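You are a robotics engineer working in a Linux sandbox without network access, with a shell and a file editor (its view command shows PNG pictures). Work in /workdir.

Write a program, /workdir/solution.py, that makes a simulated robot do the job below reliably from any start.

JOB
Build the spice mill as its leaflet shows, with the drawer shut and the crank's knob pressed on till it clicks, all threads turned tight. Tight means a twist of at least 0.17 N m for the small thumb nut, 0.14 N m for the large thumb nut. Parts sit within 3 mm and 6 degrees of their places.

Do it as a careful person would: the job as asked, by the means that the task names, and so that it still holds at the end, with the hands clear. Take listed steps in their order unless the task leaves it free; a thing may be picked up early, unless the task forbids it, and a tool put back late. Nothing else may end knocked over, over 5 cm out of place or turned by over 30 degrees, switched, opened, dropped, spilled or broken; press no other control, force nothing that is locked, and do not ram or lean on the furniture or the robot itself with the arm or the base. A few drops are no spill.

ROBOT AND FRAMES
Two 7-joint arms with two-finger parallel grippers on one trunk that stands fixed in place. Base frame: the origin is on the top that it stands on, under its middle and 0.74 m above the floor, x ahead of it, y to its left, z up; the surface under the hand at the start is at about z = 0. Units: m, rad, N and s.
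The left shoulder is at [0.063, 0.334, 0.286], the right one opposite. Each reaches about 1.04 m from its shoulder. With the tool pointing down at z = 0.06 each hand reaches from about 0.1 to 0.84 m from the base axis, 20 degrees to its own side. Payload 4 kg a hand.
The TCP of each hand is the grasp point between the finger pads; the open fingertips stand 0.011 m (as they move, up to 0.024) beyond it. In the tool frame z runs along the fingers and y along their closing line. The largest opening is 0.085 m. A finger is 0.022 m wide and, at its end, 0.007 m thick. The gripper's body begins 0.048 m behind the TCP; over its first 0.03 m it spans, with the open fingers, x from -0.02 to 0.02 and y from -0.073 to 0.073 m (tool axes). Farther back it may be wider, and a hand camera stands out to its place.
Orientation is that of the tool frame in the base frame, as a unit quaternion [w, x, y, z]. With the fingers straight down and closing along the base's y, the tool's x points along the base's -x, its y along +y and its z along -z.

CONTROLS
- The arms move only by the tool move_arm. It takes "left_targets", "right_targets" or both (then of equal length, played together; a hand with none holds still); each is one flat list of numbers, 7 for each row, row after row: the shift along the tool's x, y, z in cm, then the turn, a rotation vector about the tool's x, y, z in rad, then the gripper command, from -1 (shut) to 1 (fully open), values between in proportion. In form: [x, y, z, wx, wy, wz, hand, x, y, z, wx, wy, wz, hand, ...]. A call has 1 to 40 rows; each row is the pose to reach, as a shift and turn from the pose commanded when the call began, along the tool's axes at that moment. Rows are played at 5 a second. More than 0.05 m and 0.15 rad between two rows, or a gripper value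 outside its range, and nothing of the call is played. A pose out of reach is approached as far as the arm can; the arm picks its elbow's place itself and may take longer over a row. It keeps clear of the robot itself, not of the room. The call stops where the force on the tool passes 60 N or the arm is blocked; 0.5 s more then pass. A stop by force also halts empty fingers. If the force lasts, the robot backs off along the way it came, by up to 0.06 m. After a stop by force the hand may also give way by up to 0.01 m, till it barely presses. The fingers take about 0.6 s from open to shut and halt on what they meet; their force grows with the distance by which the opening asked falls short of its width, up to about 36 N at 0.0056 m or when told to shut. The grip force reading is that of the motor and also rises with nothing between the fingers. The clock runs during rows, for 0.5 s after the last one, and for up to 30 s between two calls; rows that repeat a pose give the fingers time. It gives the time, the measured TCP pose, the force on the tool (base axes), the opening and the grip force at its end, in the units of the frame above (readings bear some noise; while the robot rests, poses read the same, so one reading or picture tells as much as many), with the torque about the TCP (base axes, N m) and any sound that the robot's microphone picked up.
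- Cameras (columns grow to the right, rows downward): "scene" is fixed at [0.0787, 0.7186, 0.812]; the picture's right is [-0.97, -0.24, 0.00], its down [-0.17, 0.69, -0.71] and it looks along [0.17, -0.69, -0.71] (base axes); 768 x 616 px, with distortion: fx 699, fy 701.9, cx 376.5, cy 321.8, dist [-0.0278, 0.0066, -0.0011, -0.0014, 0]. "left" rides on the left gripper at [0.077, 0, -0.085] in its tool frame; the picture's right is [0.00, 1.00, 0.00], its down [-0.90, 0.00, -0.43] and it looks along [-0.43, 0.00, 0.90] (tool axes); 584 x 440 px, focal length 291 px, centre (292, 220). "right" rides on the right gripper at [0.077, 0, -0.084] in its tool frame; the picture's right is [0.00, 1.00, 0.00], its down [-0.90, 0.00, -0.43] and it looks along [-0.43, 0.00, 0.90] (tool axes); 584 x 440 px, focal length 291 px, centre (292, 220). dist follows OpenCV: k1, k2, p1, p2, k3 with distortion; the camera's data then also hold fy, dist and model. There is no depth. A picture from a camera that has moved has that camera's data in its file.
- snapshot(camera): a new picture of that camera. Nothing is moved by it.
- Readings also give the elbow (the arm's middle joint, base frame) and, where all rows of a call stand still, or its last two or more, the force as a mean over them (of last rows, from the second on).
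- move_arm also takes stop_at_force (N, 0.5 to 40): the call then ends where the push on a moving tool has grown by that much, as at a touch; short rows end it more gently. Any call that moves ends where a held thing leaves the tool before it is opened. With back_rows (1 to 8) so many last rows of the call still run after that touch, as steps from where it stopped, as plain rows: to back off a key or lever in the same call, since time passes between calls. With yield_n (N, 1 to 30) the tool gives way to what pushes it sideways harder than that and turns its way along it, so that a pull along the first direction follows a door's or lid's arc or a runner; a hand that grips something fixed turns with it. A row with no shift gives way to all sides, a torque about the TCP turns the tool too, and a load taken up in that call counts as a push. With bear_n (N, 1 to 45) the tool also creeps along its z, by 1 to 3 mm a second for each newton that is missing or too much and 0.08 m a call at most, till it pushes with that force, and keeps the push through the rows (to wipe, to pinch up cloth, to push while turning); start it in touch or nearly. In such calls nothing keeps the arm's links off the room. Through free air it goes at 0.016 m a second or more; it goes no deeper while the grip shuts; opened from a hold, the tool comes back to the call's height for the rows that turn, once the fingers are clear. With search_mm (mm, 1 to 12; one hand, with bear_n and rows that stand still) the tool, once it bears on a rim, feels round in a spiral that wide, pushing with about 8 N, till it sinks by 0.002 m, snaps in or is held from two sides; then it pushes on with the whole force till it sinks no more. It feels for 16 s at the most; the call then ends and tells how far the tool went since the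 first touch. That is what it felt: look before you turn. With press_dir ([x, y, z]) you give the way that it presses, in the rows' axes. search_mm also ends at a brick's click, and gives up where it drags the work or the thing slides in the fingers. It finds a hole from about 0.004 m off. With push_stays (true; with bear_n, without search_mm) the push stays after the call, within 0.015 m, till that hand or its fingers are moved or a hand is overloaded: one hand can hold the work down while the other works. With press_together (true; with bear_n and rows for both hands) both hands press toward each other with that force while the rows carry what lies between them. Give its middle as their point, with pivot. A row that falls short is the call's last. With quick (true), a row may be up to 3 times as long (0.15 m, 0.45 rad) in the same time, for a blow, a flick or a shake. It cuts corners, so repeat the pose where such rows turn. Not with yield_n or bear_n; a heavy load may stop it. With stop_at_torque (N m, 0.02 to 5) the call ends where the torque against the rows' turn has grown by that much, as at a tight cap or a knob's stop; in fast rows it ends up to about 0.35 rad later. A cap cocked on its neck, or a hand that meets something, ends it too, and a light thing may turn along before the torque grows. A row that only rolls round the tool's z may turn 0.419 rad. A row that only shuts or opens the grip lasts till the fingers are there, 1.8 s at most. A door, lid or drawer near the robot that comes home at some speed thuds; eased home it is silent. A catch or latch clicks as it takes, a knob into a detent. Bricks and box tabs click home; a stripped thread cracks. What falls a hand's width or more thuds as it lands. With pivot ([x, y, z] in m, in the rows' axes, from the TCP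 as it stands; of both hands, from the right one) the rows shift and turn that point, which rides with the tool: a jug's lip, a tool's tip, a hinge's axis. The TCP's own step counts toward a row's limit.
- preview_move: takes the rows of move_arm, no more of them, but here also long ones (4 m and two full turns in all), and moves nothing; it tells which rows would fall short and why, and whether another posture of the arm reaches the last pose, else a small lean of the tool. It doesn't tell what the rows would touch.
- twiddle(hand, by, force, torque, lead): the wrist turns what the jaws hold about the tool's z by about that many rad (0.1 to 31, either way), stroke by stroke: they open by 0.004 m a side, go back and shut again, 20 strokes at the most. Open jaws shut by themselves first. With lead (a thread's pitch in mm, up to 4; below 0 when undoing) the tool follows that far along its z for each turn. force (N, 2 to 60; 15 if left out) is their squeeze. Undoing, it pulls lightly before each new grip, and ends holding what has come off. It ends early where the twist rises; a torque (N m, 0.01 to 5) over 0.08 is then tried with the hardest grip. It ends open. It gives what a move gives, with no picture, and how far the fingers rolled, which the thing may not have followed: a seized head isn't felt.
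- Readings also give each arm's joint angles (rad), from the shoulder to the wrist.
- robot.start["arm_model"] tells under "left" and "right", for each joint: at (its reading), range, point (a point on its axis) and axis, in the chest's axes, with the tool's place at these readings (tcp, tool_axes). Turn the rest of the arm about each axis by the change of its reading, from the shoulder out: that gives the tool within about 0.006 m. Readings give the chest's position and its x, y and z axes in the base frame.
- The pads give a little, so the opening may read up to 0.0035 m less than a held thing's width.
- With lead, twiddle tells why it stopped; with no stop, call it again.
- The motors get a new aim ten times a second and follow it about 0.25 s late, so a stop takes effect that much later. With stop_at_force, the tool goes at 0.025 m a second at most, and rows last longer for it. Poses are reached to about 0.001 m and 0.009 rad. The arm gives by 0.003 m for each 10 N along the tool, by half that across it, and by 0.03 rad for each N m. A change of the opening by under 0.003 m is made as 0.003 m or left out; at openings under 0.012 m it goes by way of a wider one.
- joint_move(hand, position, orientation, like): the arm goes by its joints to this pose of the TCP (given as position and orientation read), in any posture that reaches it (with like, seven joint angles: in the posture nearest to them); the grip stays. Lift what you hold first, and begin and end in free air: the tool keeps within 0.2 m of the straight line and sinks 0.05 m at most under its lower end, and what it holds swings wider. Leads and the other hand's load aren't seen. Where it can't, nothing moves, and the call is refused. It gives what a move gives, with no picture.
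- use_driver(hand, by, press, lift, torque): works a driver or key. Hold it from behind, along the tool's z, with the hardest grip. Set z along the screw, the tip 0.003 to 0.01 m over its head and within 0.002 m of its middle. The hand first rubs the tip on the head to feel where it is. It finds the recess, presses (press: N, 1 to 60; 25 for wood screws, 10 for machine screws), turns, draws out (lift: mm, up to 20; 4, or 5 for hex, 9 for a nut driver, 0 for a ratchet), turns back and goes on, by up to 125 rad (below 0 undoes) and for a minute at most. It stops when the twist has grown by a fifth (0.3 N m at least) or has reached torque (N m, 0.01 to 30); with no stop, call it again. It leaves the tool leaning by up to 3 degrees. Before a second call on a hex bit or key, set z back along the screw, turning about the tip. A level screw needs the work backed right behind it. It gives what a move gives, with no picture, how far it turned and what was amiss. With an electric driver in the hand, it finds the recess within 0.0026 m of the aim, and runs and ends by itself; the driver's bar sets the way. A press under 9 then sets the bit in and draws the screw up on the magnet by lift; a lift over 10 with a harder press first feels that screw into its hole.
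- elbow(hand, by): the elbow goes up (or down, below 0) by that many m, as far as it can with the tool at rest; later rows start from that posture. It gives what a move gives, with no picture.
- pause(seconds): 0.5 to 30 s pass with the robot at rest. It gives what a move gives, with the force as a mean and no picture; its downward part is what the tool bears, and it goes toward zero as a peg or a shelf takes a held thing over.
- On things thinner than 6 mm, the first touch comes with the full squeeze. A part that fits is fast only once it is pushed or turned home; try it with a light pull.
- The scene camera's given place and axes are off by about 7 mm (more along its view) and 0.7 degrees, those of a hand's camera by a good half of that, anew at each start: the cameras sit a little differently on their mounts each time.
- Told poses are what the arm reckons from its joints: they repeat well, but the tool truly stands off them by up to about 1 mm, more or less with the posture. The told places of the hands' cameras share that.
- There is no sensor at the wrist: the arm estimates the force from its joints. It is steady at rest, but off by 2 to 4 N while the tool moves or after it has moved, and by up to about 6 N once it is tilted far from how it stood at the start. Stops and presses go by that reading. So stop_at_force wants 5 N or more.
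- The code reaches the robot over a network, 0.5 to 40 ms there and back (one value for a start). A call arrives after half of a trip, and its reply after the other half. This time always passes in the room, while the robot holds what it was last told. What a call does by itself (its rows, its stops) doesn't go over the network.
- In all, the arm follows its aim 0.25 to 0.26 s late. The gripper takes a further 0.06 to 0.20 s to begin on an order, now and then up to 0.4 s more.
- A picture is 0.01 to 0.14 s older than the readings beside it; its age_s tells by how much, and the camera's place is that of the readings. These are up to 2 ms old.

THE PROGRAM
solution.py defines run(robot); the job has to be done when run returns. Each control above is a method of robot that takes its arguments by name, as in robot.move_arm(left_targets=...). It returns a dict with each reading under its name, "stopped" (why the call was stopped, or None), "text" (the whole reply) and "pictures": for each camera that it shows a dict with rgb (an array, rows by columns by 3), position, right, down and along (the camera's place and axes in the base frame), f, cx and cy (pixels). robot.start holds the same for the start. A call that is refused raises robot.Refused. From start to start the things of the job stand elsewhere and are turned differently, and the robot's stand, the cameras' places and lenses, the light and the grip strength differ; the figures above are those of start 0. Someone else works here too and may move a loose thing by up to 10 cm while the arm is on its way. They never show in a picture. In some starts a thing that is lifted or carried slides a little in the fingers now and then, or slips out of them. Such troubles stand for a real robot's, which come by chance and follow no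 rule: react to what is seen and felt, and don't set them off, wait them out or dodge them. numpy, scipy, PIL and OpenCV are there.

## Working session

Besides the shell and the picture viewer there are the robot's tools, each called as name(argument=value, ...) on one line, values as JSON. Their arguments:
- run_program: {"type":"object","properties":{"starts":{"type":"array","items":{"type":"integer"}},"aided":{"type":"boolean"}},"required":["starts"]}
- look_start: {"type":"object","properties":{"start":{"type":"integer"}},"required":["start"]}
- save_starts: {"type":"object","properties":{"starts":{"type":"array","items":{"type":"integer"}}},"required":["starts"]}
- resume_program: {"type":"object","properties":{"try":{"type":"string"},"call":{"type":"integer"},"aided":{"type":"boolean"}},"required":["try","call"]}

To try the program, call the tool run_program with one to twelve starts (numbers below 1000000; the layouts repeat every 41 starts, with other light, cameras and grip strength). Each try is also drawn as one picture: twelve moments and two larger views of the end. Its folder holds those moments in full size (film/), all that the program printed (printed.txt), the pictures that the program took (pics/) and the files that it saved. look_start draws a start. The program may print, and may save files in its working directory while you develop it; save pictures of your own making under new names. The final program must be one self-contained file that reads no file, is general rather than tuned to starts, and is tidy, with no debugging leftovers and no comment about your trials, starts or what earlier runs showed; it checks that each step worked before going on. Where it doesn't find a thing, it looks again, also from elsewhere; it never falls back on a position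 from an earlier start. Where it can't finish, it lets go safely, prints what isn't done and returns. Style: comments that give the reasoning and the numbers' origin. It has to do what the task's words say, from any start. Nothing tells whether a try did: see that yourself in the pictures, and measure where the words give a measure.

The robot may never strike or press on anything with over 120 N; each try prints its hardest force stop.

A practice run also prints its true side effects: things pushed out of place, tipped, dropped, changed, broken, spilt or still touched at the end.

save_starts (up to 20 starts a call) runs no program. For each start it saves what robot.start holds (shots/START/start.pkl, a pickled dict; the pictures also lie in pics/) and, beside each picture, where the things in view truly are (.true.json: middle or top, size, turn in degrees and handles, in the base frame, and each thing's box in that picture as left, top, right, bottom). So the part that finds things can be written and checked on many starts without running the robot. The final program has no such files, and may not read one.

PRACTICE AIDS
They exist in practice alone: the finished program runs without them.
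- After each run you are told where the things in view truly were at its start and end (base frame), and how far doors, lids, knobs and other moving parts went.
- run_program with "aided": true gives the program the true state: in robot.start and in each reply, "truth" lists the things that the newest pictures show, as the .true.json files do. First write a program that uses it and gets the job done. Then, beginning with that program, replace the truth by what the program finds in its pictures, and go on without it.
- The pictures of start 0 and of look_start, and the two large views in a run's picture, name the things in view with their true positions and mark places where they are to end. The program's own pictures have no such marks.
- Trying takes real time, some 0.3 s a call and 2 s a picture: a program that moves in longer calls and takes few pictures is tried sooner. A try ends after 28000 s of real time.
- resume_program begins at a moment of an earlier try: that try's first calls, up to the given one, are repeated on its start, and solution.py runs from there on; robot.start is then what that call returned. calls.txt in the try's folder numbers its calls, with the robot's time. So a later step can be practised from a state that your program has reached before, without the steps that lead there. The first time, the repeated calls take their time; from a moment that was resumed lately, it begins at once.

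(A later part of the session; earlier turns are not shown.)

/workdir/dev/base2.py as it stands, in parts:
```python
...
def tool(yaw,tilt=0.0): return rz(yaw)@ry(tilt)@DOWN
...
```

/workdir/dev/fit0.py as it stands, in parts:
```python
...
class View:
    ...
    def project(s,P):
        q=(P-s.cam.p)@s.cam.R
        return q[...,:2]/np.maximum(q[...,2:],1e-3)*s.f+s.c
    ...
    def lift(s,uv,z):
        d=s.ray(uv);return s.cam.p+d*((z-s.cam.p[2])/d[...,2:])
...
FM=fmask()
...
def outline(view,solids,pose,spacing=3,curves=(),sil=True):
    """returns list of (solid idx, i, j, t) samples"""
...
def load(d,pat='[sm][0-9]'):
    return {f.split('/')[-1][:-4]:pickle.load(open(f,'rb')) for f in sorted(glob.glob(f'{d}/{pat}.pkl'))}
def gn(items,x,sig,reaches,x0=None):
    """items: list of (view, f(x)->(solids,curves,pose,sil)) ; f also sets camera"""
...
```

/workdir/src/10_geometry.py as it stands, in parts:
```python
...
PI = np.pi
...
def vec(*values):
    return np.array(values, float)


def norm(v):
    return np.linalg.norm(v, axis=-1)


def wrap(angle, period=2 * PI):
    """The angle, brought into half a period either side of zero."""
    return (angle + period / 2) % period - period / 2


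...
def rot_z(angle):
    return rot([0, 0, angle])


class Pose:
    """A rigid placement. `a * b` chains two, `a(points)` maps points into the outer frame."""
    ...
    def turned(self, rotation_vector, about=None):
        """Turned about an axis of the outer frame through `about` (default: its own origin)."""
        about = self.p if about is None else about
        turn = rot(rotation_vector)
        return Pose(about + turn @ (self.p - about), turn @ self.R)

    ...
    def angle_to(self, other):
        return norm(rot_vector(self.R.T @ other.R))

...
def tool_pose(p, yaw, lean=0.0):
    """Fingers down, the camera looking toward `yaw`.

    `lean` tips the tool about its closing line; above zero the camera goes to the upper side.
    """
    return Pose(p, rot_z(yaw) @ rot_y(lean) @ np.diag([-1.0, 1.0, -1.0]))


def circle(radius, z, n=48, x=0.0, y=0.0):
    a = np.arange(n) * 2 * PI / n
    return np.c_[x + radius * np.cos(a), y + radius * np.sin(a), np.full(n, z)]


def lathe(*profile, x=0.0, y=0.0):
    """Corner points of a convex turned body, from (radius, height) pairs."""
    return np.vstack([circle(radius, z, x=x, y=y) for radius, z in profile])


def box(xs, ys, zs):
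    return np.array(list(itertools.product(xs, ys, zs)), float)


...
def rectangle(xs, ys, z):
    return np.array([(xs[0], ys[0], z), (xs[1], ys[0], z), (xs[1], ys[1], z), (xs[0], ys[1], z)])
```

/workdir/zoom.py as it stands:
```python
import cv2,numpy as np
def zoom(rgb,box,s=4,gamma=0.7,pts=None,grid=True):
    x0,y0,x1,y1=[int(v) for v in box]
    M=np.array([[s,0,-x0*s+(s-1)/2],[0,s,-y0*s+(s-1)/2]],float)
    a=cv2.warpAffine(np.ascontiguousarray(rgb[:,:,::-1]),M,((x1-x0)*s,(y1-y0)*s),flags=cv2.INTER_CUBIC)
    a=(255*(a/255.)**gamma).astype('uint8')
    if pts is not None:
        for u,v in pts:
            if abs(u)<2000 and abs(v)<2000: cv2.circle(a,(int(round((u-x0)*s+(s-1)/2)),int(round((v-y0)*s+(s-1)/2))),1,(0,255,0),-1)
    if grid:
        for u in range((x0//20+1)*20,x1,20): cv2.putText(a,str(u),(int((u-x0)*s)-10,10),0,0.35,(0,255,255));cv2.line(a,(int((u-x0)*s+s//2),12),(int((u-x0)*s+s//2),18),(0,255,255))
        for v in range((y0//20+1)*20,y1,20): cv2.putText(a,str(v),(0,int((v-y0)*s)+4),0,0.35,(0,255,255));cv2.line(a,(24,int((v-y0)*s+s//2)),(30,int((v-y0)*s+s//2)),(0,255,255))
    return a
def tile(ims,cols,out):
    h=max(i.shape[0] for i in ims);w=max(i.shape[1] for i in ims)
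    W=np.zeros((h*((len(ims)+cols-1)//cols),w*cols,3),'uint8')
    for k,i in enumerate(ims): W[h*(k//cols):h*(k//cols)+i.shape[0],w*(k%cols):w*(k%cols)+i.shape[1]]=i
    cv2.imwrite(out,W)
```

```bash
cd /workdir
python3 -c "
from zoom import *;import pickle
L=lambda f:pickle.load(open('runs/004_start0/'+f+'.pkl','rb'))['rgb']
def c(f,u,v,r,s): return zoom(L(f),(u-r,v-r,u+r,v+r),s,grid=False)
tile([c('lo_bush',295,246,35,5),c('lo_collar',292,125,35,5),c('lo_collar',516,130,44,4),c('lo_drawer',92,138,44,4),c('lo_washer',292,267,35,5),c('lo_lnut',407,218,35,5),c('lo_lnut',190,30,58,3),c('hi_lburr',162,77,29,6),c('hi_knob',301,24,29,6),c('lo_lid',292,190,58,3),c('lo_crank',85,118,58,3),c('lo_crank',298,190,35,5),c('hi_lburr',508,152,58,3),c('lo_uburr',292,215,58,3),c('lo_crank',205,390,58,3)],5,'v/a.png')"
```

```text
(no output)
```

View /workdir/v/a.png

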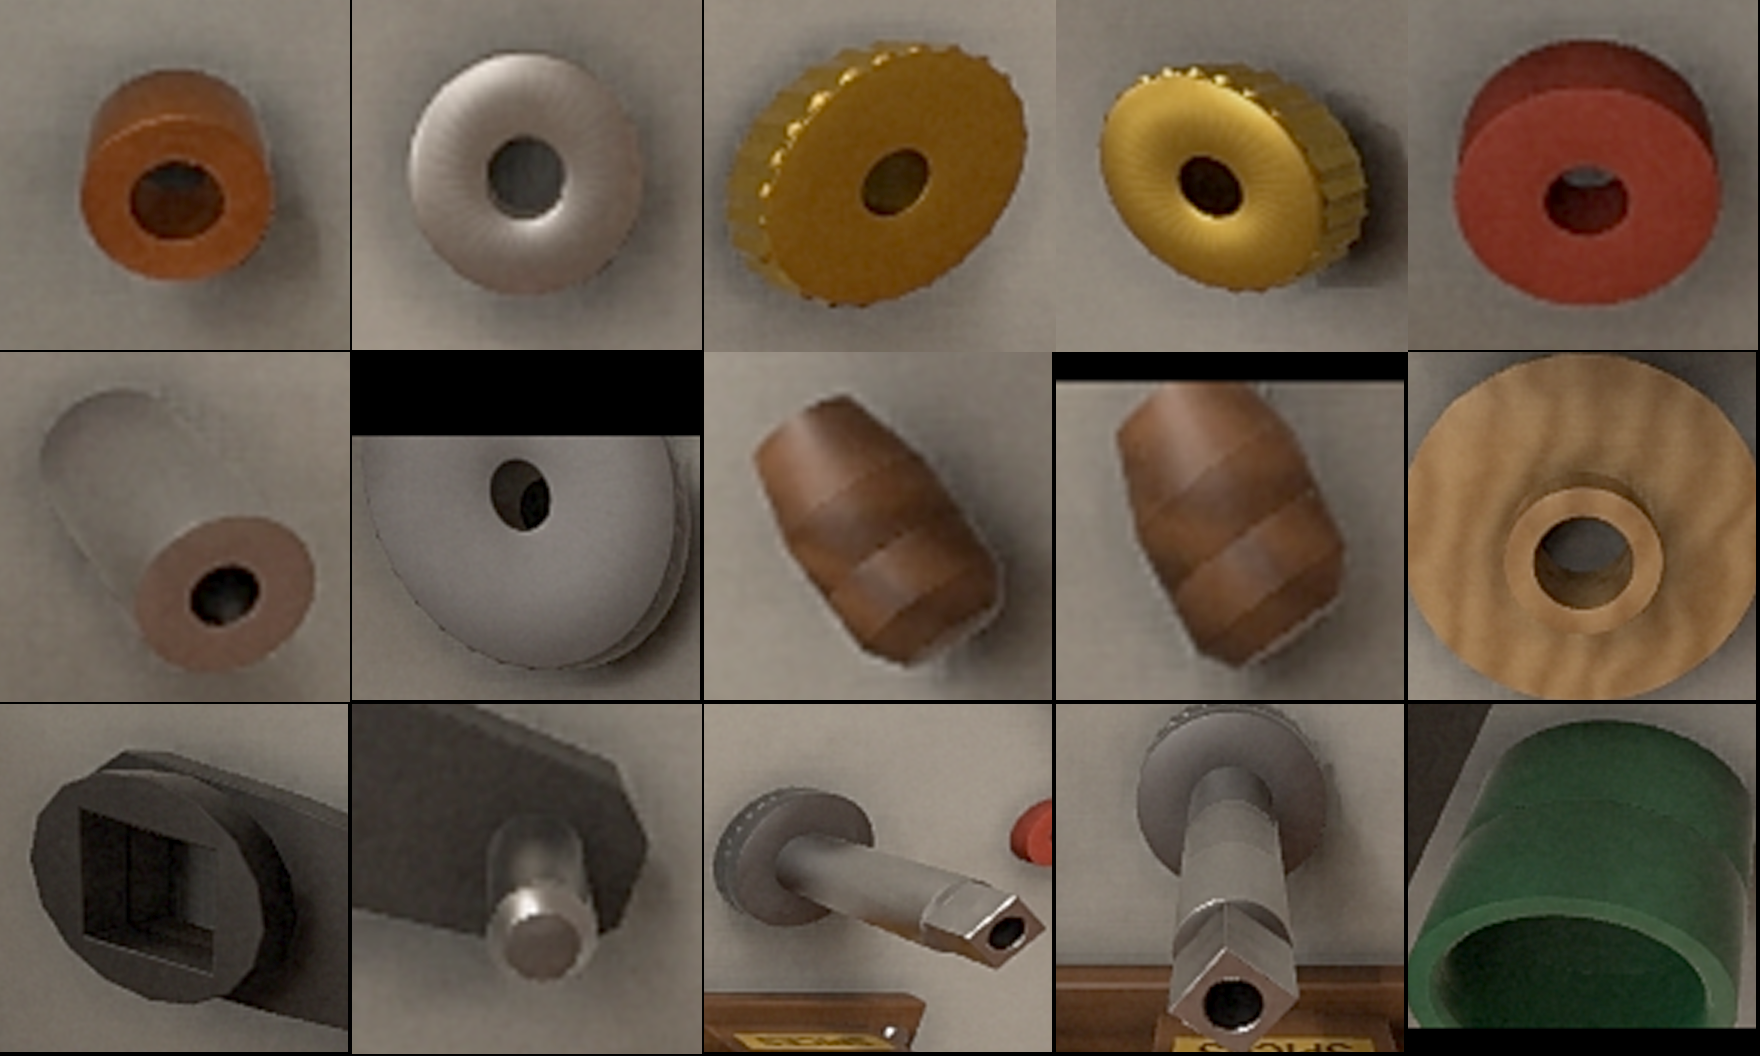

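```bash
cd /workdir; cat > partfit.py <<'E'
exec(open('src/10_geometry.py').read());exec(open('dev/fit0.py').read())
from zoom import *
import sys
fix=pickle.load(open('cal.pkl','rb'))[0][:6]
P={**load('runs/005_start0'),**load('runs/004_start0','[hl][io]_*')}
V={k:View(p,fix) for k,p in P.items()}
def tube(d): R,r,H=d[:3];return [lathe((R,0),(R,H))],[circle(R,H),circle(r,H)]
def nut(d): R,r,H,h=d;return [lathe((R,h),(R,H))],[circle(r,H)]
def uburr(d):
    R,h,Rs,hs,a,H,r=d
    return [lathe((R,0),(R,h)),lathe((Rs,h),(Rs,hs)),box((-a,a),(-a,a),(hs,H))],[circle(r,H),rectangle((-a,a),(-a,a),H)]
def lid(d):
    R,h0,h1,Rb,H,r=d
    return [lathe((R,h0),(R,h1)),lathe((Rb,h1),(Rb,H))],[circle(r,H),circle(Rb,H)]
def hopper(d):
    L,we,xm,wm,h,R,H,Ri,xh,rh,rb,Rb,H2=d
    pl=np.vstack([box((-L,L),(-we,we),(0,h)),box((-xm,xm),(-wm,wm),(0,h))])
    return [pl,lathe((Rb,h),(R,H2),(R,H))],[circle(Ri,H),circle(rh,h,x=xh),circle(rh,h,x=-xh),circle(rb,h)]
def crank(d):
    R,H,a,h,L,rp,Hp,w0,w1,x1,x2,w2,xb,xc,wc=d
    pl=np.vstack([box((xb,),(-w0,w0),(0,h)),box((x1,),(-w1,w1),(0,h)),box((x2,),(-w2,w2),(0,h)),box((xc,),(-wc,wc),(0,h))])
    return [pl,lathe((R,h),(R,H)),lathe((rp,h),(rp,Hp-.001),(rp-.001,Hp),x=L)],[rectangle((-a,a),(-a,a),H),circle(R,H)]
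def drawer(d):
    w,y0,y1,H,wf,yf,Hf,t,rk,yk0,yk1,zk=d
    k=lathe((rk,yk0),(rk,yk1))[:,[0,2,1]]*[1,-1,1]+[0,0,zk]
    return [box((-w,w),(-y1,y0),(0,H)),box((-wf,wf),(-yf,-y1),(0,Hf)),k],[rectangle((-w+t,w-t),(-y1,y0-t),H)]
def knob(d):
    r0,r1,z1,r2,z2,r3,H=d
    return [lathe((r0,0),(r1,z1),(r2,z2),(r3,H))[:,[2,0,1]]+[-0.0175,0,0.013]],[]
T={'bush':(tube,[9,4.5,10],(.431,-.26,0)),'collar':(tube,[13,4.5,8],(.249,-.28,0)),'washer':(tube,[11,3.5,8],(.478,.079,0)),'washer2':(tube,[11,3.5,8],(.235,.082,0)),
'pillar':(tube,[9,3.5,36],(.247,-.095,0)),'pillar2':(tube,[9,3.5,36],(.426,-.012,0)),'ring':(tube,[29,24,36],(.46,-.33,0)),'lburr':(nut,[22.3,4.5,14,0],(.155,-.204,0)),
'snut':(nut,[11.3,3,14,4],(.182,.076,0)),'lnut':(nut,[16.3,4,14,4],(.251,-.157,0)),
'uburr':(uburr,[22.3,12,9,86,6.3,102,4.5],(.244,-.009,142)),'lid':(lid,[42,4,9,15,22,10],(.448,-.121,0)),
'hopper':(hopper,[90,11,20,27,6,40,45,37,78,3.5,14,18,40],(.378,.215,-83)),
'crank':(crank,[14,16,7,7,85,4,28,13,8,88,94,3,-6,-12,6],(.366-.04*np.cos(1.24),-.284-.04*np.sin(1.24),71)),
'drawer':(drawer,[26,46,24,37,28,30,39,4,7,38,46,20],(.228,.168,116)),
'knob':(knob,[8,13,15,13,27,8,35],(.176,-.35,35))}
ims=[]
for n in sys.argv[1:] or T:
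    fn,d,p=T[n];d=np.array(d)/1000;k=len(d)
    if n=='knob': p=(*V['hi_lburr'].lift([162,77],.013)[:2],30)
    x=np.r_[d,p[:2],np.radians(p[2])];sig=np.r_[[.002]*k,.002,.002,.1];items=[]
    for name,v in V.items():
        if n=='crank' and name in ('hi_lnut','lo_lnut','hi_mill','hi_uburr','lo_uburr') : continue
        c=v.project(vec(*p[:2],0.01));dist=norm(v.cam.p-vec(*p[:2],0))
        if 25<c[0]<560 and 20<c[1]<400 and FM[int(c[1]),int(c[0])] and dist<0.42:
            j=len(x);x=np.r_[x,0,0];sig=np.r_[sig,.0004,.0004]
            def f(x,j=j): return (*fn(x[:k]),Pose((x[k]+x[j],x[k+1]+x[j+1],0),rot_z(x[k+2])),False)
            items.append((v,f,list(range(k+3))+[j,j+1]))
    x,sd,r=gn(items,x,sig,[4,4,3,3,2,2,1.5,1.5,1.5])
    print(n,len(items),'%.2f'%r,np.round(x[:k]*1000,1),np.round(sd[:k]*1000,1),np.round(x[k:k+2]*1000,1),round(np.degrees(x[k+2]),1))
    if k>4:
      items.sort(key=lambda it:norm(it[0].cam.p-vec(*p[:2],0)))
      for v,f,_ in items[:2]:
        so,cu,pose,_=f(x);o=outline(v,so,pose,3,cu,False);lo=o[:,3:5].min(0)-8;hi=o[:,3:5].max(0)+8
        s=max(1,int(min(440/(hi-lo))));ims.append(zoom(v.rgb,(*lo,*hi),s,pts=o[:,3:5],grid=False))
tile(ims,4,'v/a.png')
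E
time python3 partfit.py
```

```text
bush 17 0.13 [8.9 4.3 9.9] [0.  0.  0.1] [ 430.9 -259.2] -2.4
collar 11 0.16 [13.   4.4  7.9] [0.  0.1 0.2] [ 248.6 -280.4] 3.5
washer 10 0.10 [11.   3.4  7.7] [0.  0.1 0.1] [477.4  79. ] 2.3
washer2 15 0.11 [10.9  3.4  7.6] [0.  0.1 0.1] [234.3  81.6] -2.0
pillar 16 0.15 [ 8.9  3.4 36.3] [0.  0.1 0.2] [246.3 -95.3] 1.8
pillar2 18 0.12 [ 9.   3.3 36.6] [0.  0.1 0.2] [424.7 -11.5] -1.9
ring 10 0.16 [29.  23.9 35.7] [0.  0.1 0.1] [ 460.  -329.9] 0.7
lburr 4 0.18 [22.6  4.4 14.5  0.9] [0.1 0.1 0.6 0.7] [ 154.3 -203.6] -1.1
snut 11 0.26 [11.8  3.3 13.5  4. ] [0.1 0.1 0.3 0.3] [180.7  76.2] 0.5
lnut 17 0.21 [16.8  4.3 13.9  4.5] [0.1 0.1 0.2 0.3] [ 250.3 -156.9] 0.3
uburr 14 0.17 [ 22.5  15.9  10.   85.8   6.8 101.8   4.4] [0.1 0.2 0.  0.2 0.  0.1 0. ] [242.7  -8.9] 142.3
lid 15 0.11 [42.   9.9 10.  16.9 22.  10.8] [0.1 0.3 0.3 0.  0.2 0. ] [ 447.  -120.4] -1.1
hopper 6 0.15 [89.9  9.  21.9 26.9  8.6 40.1 45.3 37.1 77.9  3.5 14.  20.7 45.2] [0.1 0.1 0.5 0.1 0.2 0.  0.1 0.  0.1 0.1 2.  0.3 0.1] [376.6 215.2] -82.8
crank 10 0.13 [ 13.3  15.6   7.5   7.7  85.2   3.7  27.5  15.    7.9  89.7  94.    3.8  -6.4 -12.8   8.9] [0.1 0.2 0.1 0.2 0.2 0.1 0.5 0.1 0.1 0.6 0.2 0.5 0.6 0.3 0.6] [ 352.7 -322.1] 71.2
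drawer 10 0.13 [27.5 45.9 23.9 33.9 27.6 29.9 38.5  3.6  7.9 36.9 46.  21. ] [0.  0.8 0.8 0.1 0.1 0.8 0.1 0.  0.1 0.8 0.8 0.2] [226.8 167.7] 115.8
knob 5 0.11 [ 8.9 12.8 12.6 12.6 28.6  8.7 33.6] [0.2 0.2 0.7 0.2 0.5 0.4 0.3] [ 182.3 -325.3] 30.9
real	0m3.866s
user	0m3.959s
sys	0m0.108s
```

View /workdir/v/a.png

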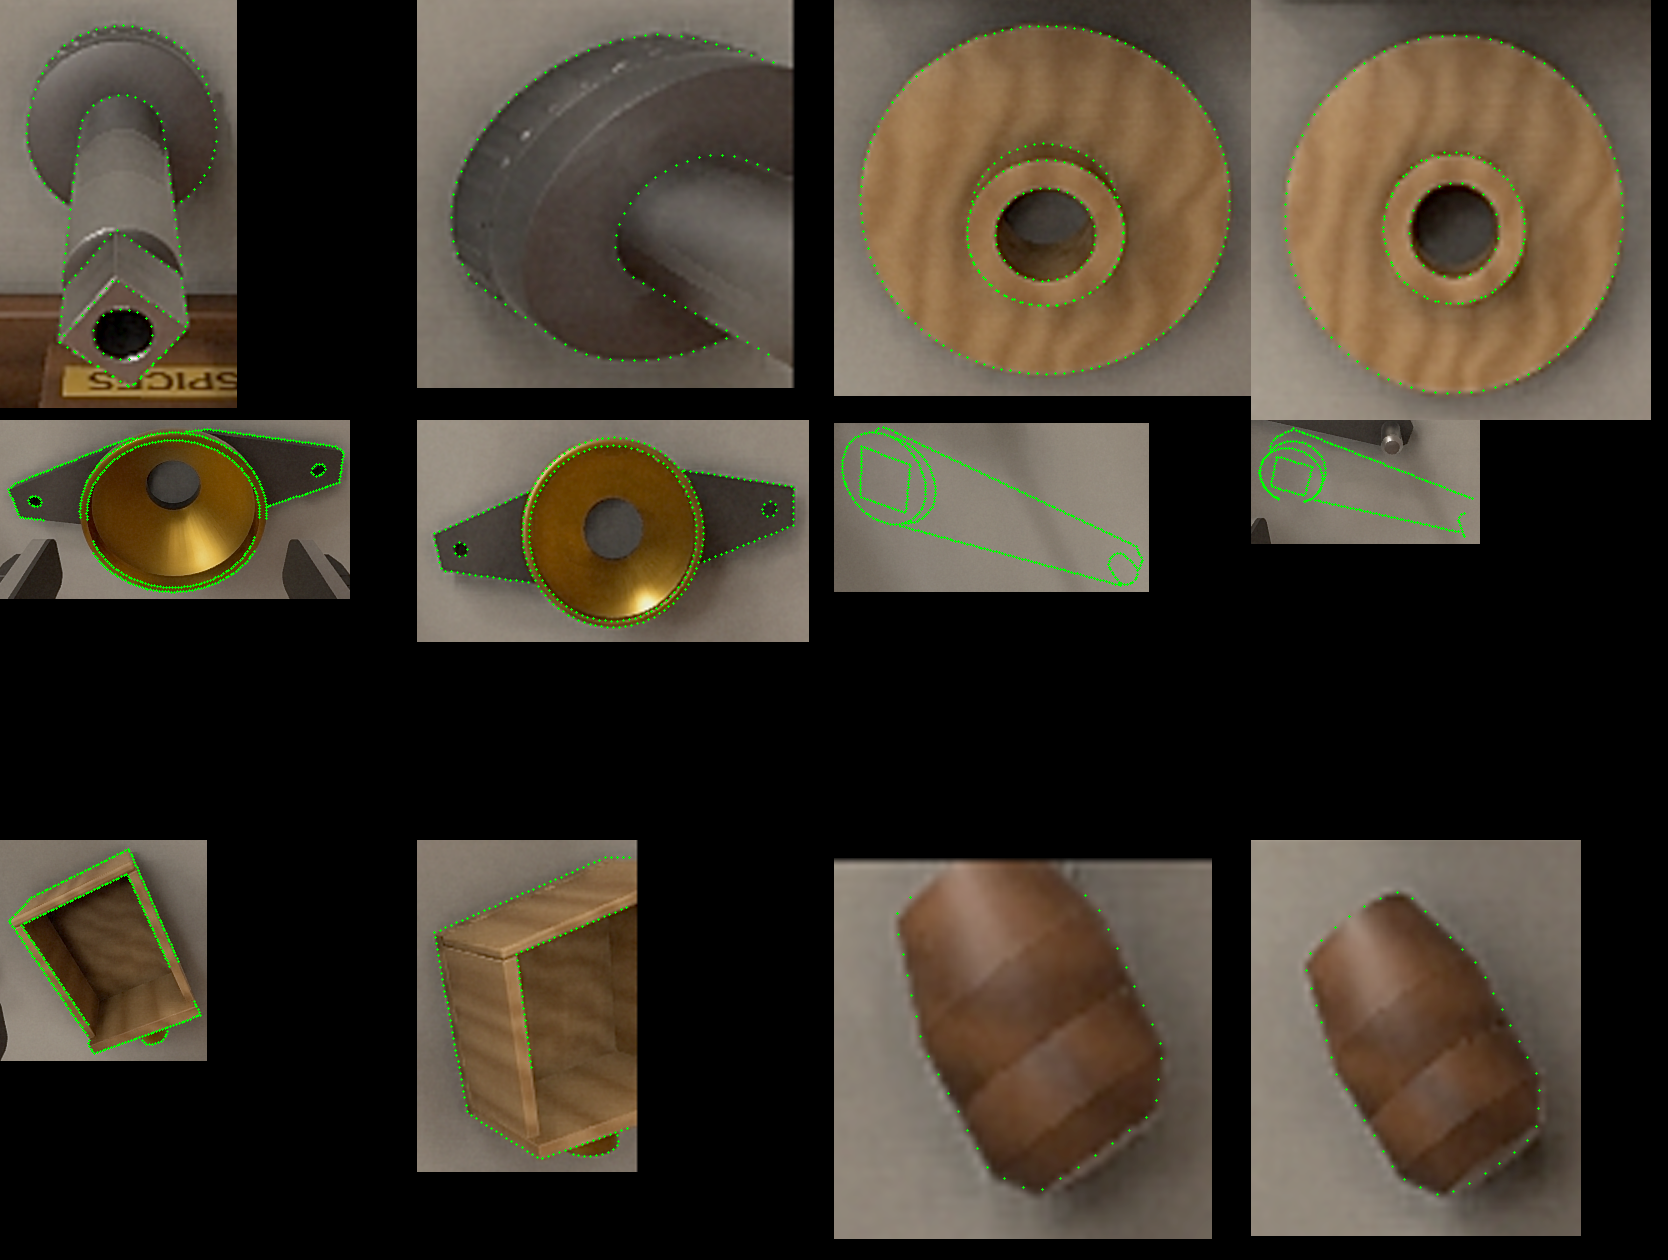

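```bash
cd /workdir
cat > dev/kin.py <<'E'
class Chain:
    """One arm's joints, for working out postures; the model is good to about 6 mm."""
    def __init__(self, model, chest):
        self.at = np.array(model['at'])
        self.limits = np.array(model['range'])
        self.points = np.array(model['point']) + chest
        self.axes = np.array(model['axis'])
        self.axes /= norm(self.axes)[:, None]
        u,_,v=np.linalg.svd(np.array(model['tool_axes']).T)
        self.tool = Pose(model['tcp'] + chest, u@v)
        self.wrist_length = norm(self.points[5] - self.tool.p)
        self.shoulder = np.r_[self.points[0][:2], self.points[1][2]]
    def links(self, q):
        frames, frame = [], Pose()
        for point, axis, angle in zip(self.points, self.axes, q - self.at):
            frame = frame * Pose().turned(axis * angle, point)
            frames.append(frame)
        return frames
    def place(self, q):
        f = self.links(q)
        return f[6] * self.tool, f[3](self.points[3]), f[5](self.points[5])
    def solve(self, pose, roll=0.0):
        wrist = pose.p - self.wrist_length * pose.R[:, 2]
        d = wrist - self.shoulder
        a, b, c = 0.421, 0.314, norm(d)
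        if not 0.24 < c < 0.733: return None
        bend = np.arccos((c*c - a*a - b*b) / (2*a*b))
        q = vec(np.arctan2(d[1], d[0]), np.arccos(d[2]/c) - np.arctan2(b*np.sin(bend), a + b*np.cos(bend)), roll, bend, 0, 0, 0)
        for _ in range(12):
            f = self.links(q)
            w = f[3](self.points[5])
            if norm(w - wrist) < 2e-4: break
            J = np.array([np.cross(f[i].R @ self.axes[i], w - f[i](self.points[i])) for i in (0, 1, 3)]).T
            q[[0, 1, 3]] += np.clip(np.linalg.solve(J.T@J+1e-6*np.eye(3), J.T@(wrist - w)),-.5,.5)
        else: return None
        a5, a6 = f[4].R @ self.axes[4], f[4].R @ self.axes[5]
        B = np.array([np.cross(a6, a5), a6, a5]).T
        e = Rotation.from_matrix(B.T @ pose.R @ (f[6].R@self.tool.R).T @ B).as_euler('ZYZ')
        if abs(e[0]) > PI/2: e = vec(wrap(e[0] + PI), -e[1], wrap(e[2] + PI))
        q[4:] = e
        return q
E
cat > t3.py <<'E'
exec(open('src/10_geometry.py').read());exec(open('dev/kin.py').read())
import pickle,time
np.set_printoptions(suppress=True,precision=3,linewidth=200)
d=pickle.load(open('shots/0/start.pkl','rb'))
c=Chain(d['arm_model']['right'],np.array(d['chest position']))
f=c.links(np.zeros(7))
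for i in range(7): print(f[i](c.points[i]),f[i].R@c.axes[i])
print((f[6]*c.tool).p,(f[6]*c.tool).R)
for p,yaw,lean in [((.49,-.068,.3),0,0),((.25,-.068,.3),PI,0),((.15,-.33,.02),0,.55),((.15,-.33,.02),PI,-.55),((.3,-.33,.03),0,.1),((.4,-.1,.03),1,.5),((.4,-.1,.03),0,-.7)]:
    t=time.time();P=tool_pose(p,yaw,lean)
    for roll in (0,.4):
        q=c.solve(P,roll)
        if q is None: print(None);continue
        T=c.place(q)[0];print(q,norm(T.p-P.p).round(4),round(T.angle_to(P),4),round(time.time()-t,4))
E
python3 t3.py
```

```text
[ 0.06  -0.33   0.157] [0. 0. 1.]
[ 0.06  -0.335  0.286] [-0.  1. -0.]
[ 0.06  -0.341  0.496] [-0. -0. -1.]
[ 0.06  -0.335  0.706] [-0.  1.  0.]
[ 0.06  -0.329  0.915] [-0. -0. -1.]
[ 0.06  -0.329  1.021] [0. 1. 0.]
[ 0.06  -0.328  1.188] [-0.  0. -1.]
[ 0.06  -0.328  1.33 ] [[-1.  0.  0.]
 [-0. -1. -0.]
 [ 0. -0.  1.]]
[ 0.544  0.477  0.     1.254 -0.     1.411  2.597] 0.0002 0.0002 0.0012
[ 0.78   0.487  0.4    1.265 -0.185  1.425  2.746] 0.0002 0.0002 0.0024
[ 0.939  0.057  0.     1.825  0.     1.26  -0.939] 0.0002 0.0001 0.0006
[ 1.316  0.05   0.4    1.836 -0.02   1.26  -0.91 ] 0.0002 0.0001 0.0017
[-0.006  0.739  0.     2.503  0.007  0.45   3.14 ] 0.0001 0.0002 0.0006
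[ 0.287  0.767  0.4    2.514 -0.476  0.517 -2.568] 0.0002 0.0002 0.0016
[-0.006  0.739  0.     2.503  0.007  0.449 -0.001] 0.0002 0.0 0.0006
[ 0.287  0.767  0.4    2.514 -0.476  0.517  0.574] 0.0003 0.0001 0.0016
[-0.006  0.536  0.     2.426  0.002  0.279 -3.138] 0.0001 0.0002 0.0006
[ 0.296  0.556  0.4    2.437 -0.624  0.349 -2.477] 0.0003 0.0002 0.0014
[ 0.699  0.937  0.     1.47   0.152  1.22  -2.928] 0.0001 0.0002 0.0006
[ 0.924  0.962  0.4    1.481 -0.15   1.22  -2.663] 0.0002 0.0002 0.0016
[ 1.017  0.798  0.     2.445 -0.923 -0.757  3.016] 0.0003 0.0002 0.0006
[ 1.312  0.829  0.4    2.456 -0.638 -0.548  2.677] 0.0002 0.0002 0.0017
```

```bash
cd /workdir && ls -la . dev src runs
```

```text
.:
total 96
drwxr-xr-x  9 agent agent 4096 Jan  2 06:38 .
drwxr-xr-x 22 root  root  4096 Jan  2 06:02 ..
-rw-r--r--  1 agent agent  746 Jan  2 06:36 cal.pkl
-rw-r--r--  1 agent agent 3008 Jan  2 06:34 cal.py
drwxr-xr-x  2 agent agent 4096 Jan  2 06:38 dev
-rw-r--r--  1 agent agent  691 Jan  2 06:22 geo.py
-rw-r--r--  1 agent agent 2014 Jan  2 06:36 millfit.py
-rw-r--r--  1 agent agent  804 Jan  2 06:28 mont.py
-rw-r--r--  1 agent agent 3634 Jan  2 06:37 partfit.py
drwxr-xr-x  2 agent agent 4096 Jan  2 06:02 pics
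drwxr-xr-x 10 agent agent 4096 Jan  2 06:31 runs
drwxr-xr-x 42 agent agent 4096 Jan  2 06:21 shots
-rw-r--r--  1 agent agent 5641 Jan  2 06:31 solution.py
drwxr-xr-x  2 agent agent 4096 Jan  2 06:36 src
drwxr-xr-x  3 agent agent 4096 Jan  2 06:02 start0
-rw-r--r--  1 agent agent  439 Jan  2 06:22 stats.py
-rw-r--r--  1 agent agent  979 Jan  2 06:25 stats2.py
-rw-r--r--  1 agent agent  436 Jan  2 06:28 t1.py
-rw-r--r--  1 agent agent  936 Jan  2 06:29 t2.py
-rw-r--r--  1 agent agent  795 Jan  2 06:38 t3.py
drwxr-xr-x  2 agent agent 4096 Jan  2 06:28 v
-rw-r--r--  1 agent agent 1170 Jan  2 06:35 zoom.py

dev:
total 44
drwxr-xr-x 2 agent agent 4096 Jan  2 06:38 .
drwxr-xr-x 9 agent agent 4096 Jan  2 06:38 ..
-rw-r--r-- 1 agent agent 2121 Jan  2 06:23 base.py
-rw-r--r-- 1 agent agent 4865 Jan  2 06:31 base2.py
-rw-r--r-- 1 agent agent  808 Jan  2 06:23 e1.py
-rw-r--r-- 1 agent agent 1522 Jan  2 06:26 e2.py
-rw-r--r-- 1 agent agent  776 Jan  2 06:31 e3.py
-rw-r--r-- 1 agent agent 4449 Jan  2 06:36 fit0.py
-rw-r--r-- 1 agent agent 2080 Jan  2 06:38 kin.py

runs:
total 40
drwxr-xr-x 10 agent agent 4096 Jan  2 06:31 .
drwxr-xr-x  9 agent agent 4096 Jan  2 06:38 ..
drwxr-xr-x  4 agent agent 4096 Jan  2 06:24 003_start0
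drwxr-xr-x  4 agent agent 4096 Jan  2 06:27 004_start0
drwxr-xr-x  4 agent agent 4096 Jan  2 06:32 005_start0
drwxr-xr-x  4 agent agent 4096 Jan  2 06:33 005_start16
drwxr-xr-x  4 agent agent 4096 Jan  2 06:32 005_start17
drwxr-xr-x  4 agent agent 4096 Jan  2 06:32 005_start22
drwxr-xr-x  4 agent agent 4096 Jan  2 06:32 005_start5
drwxr-xr-x  4 agent agent 4096 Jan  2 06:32 005_start7

src:
total 12
drwxr-xr-x 2 agent agent 4096 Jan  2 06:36 .
drwxr-xr-x 9 agent agent 4096 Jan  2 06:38 ..
-rw-r--r-- 1 agent agent 3180 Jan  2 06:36 10_geometry.py
```

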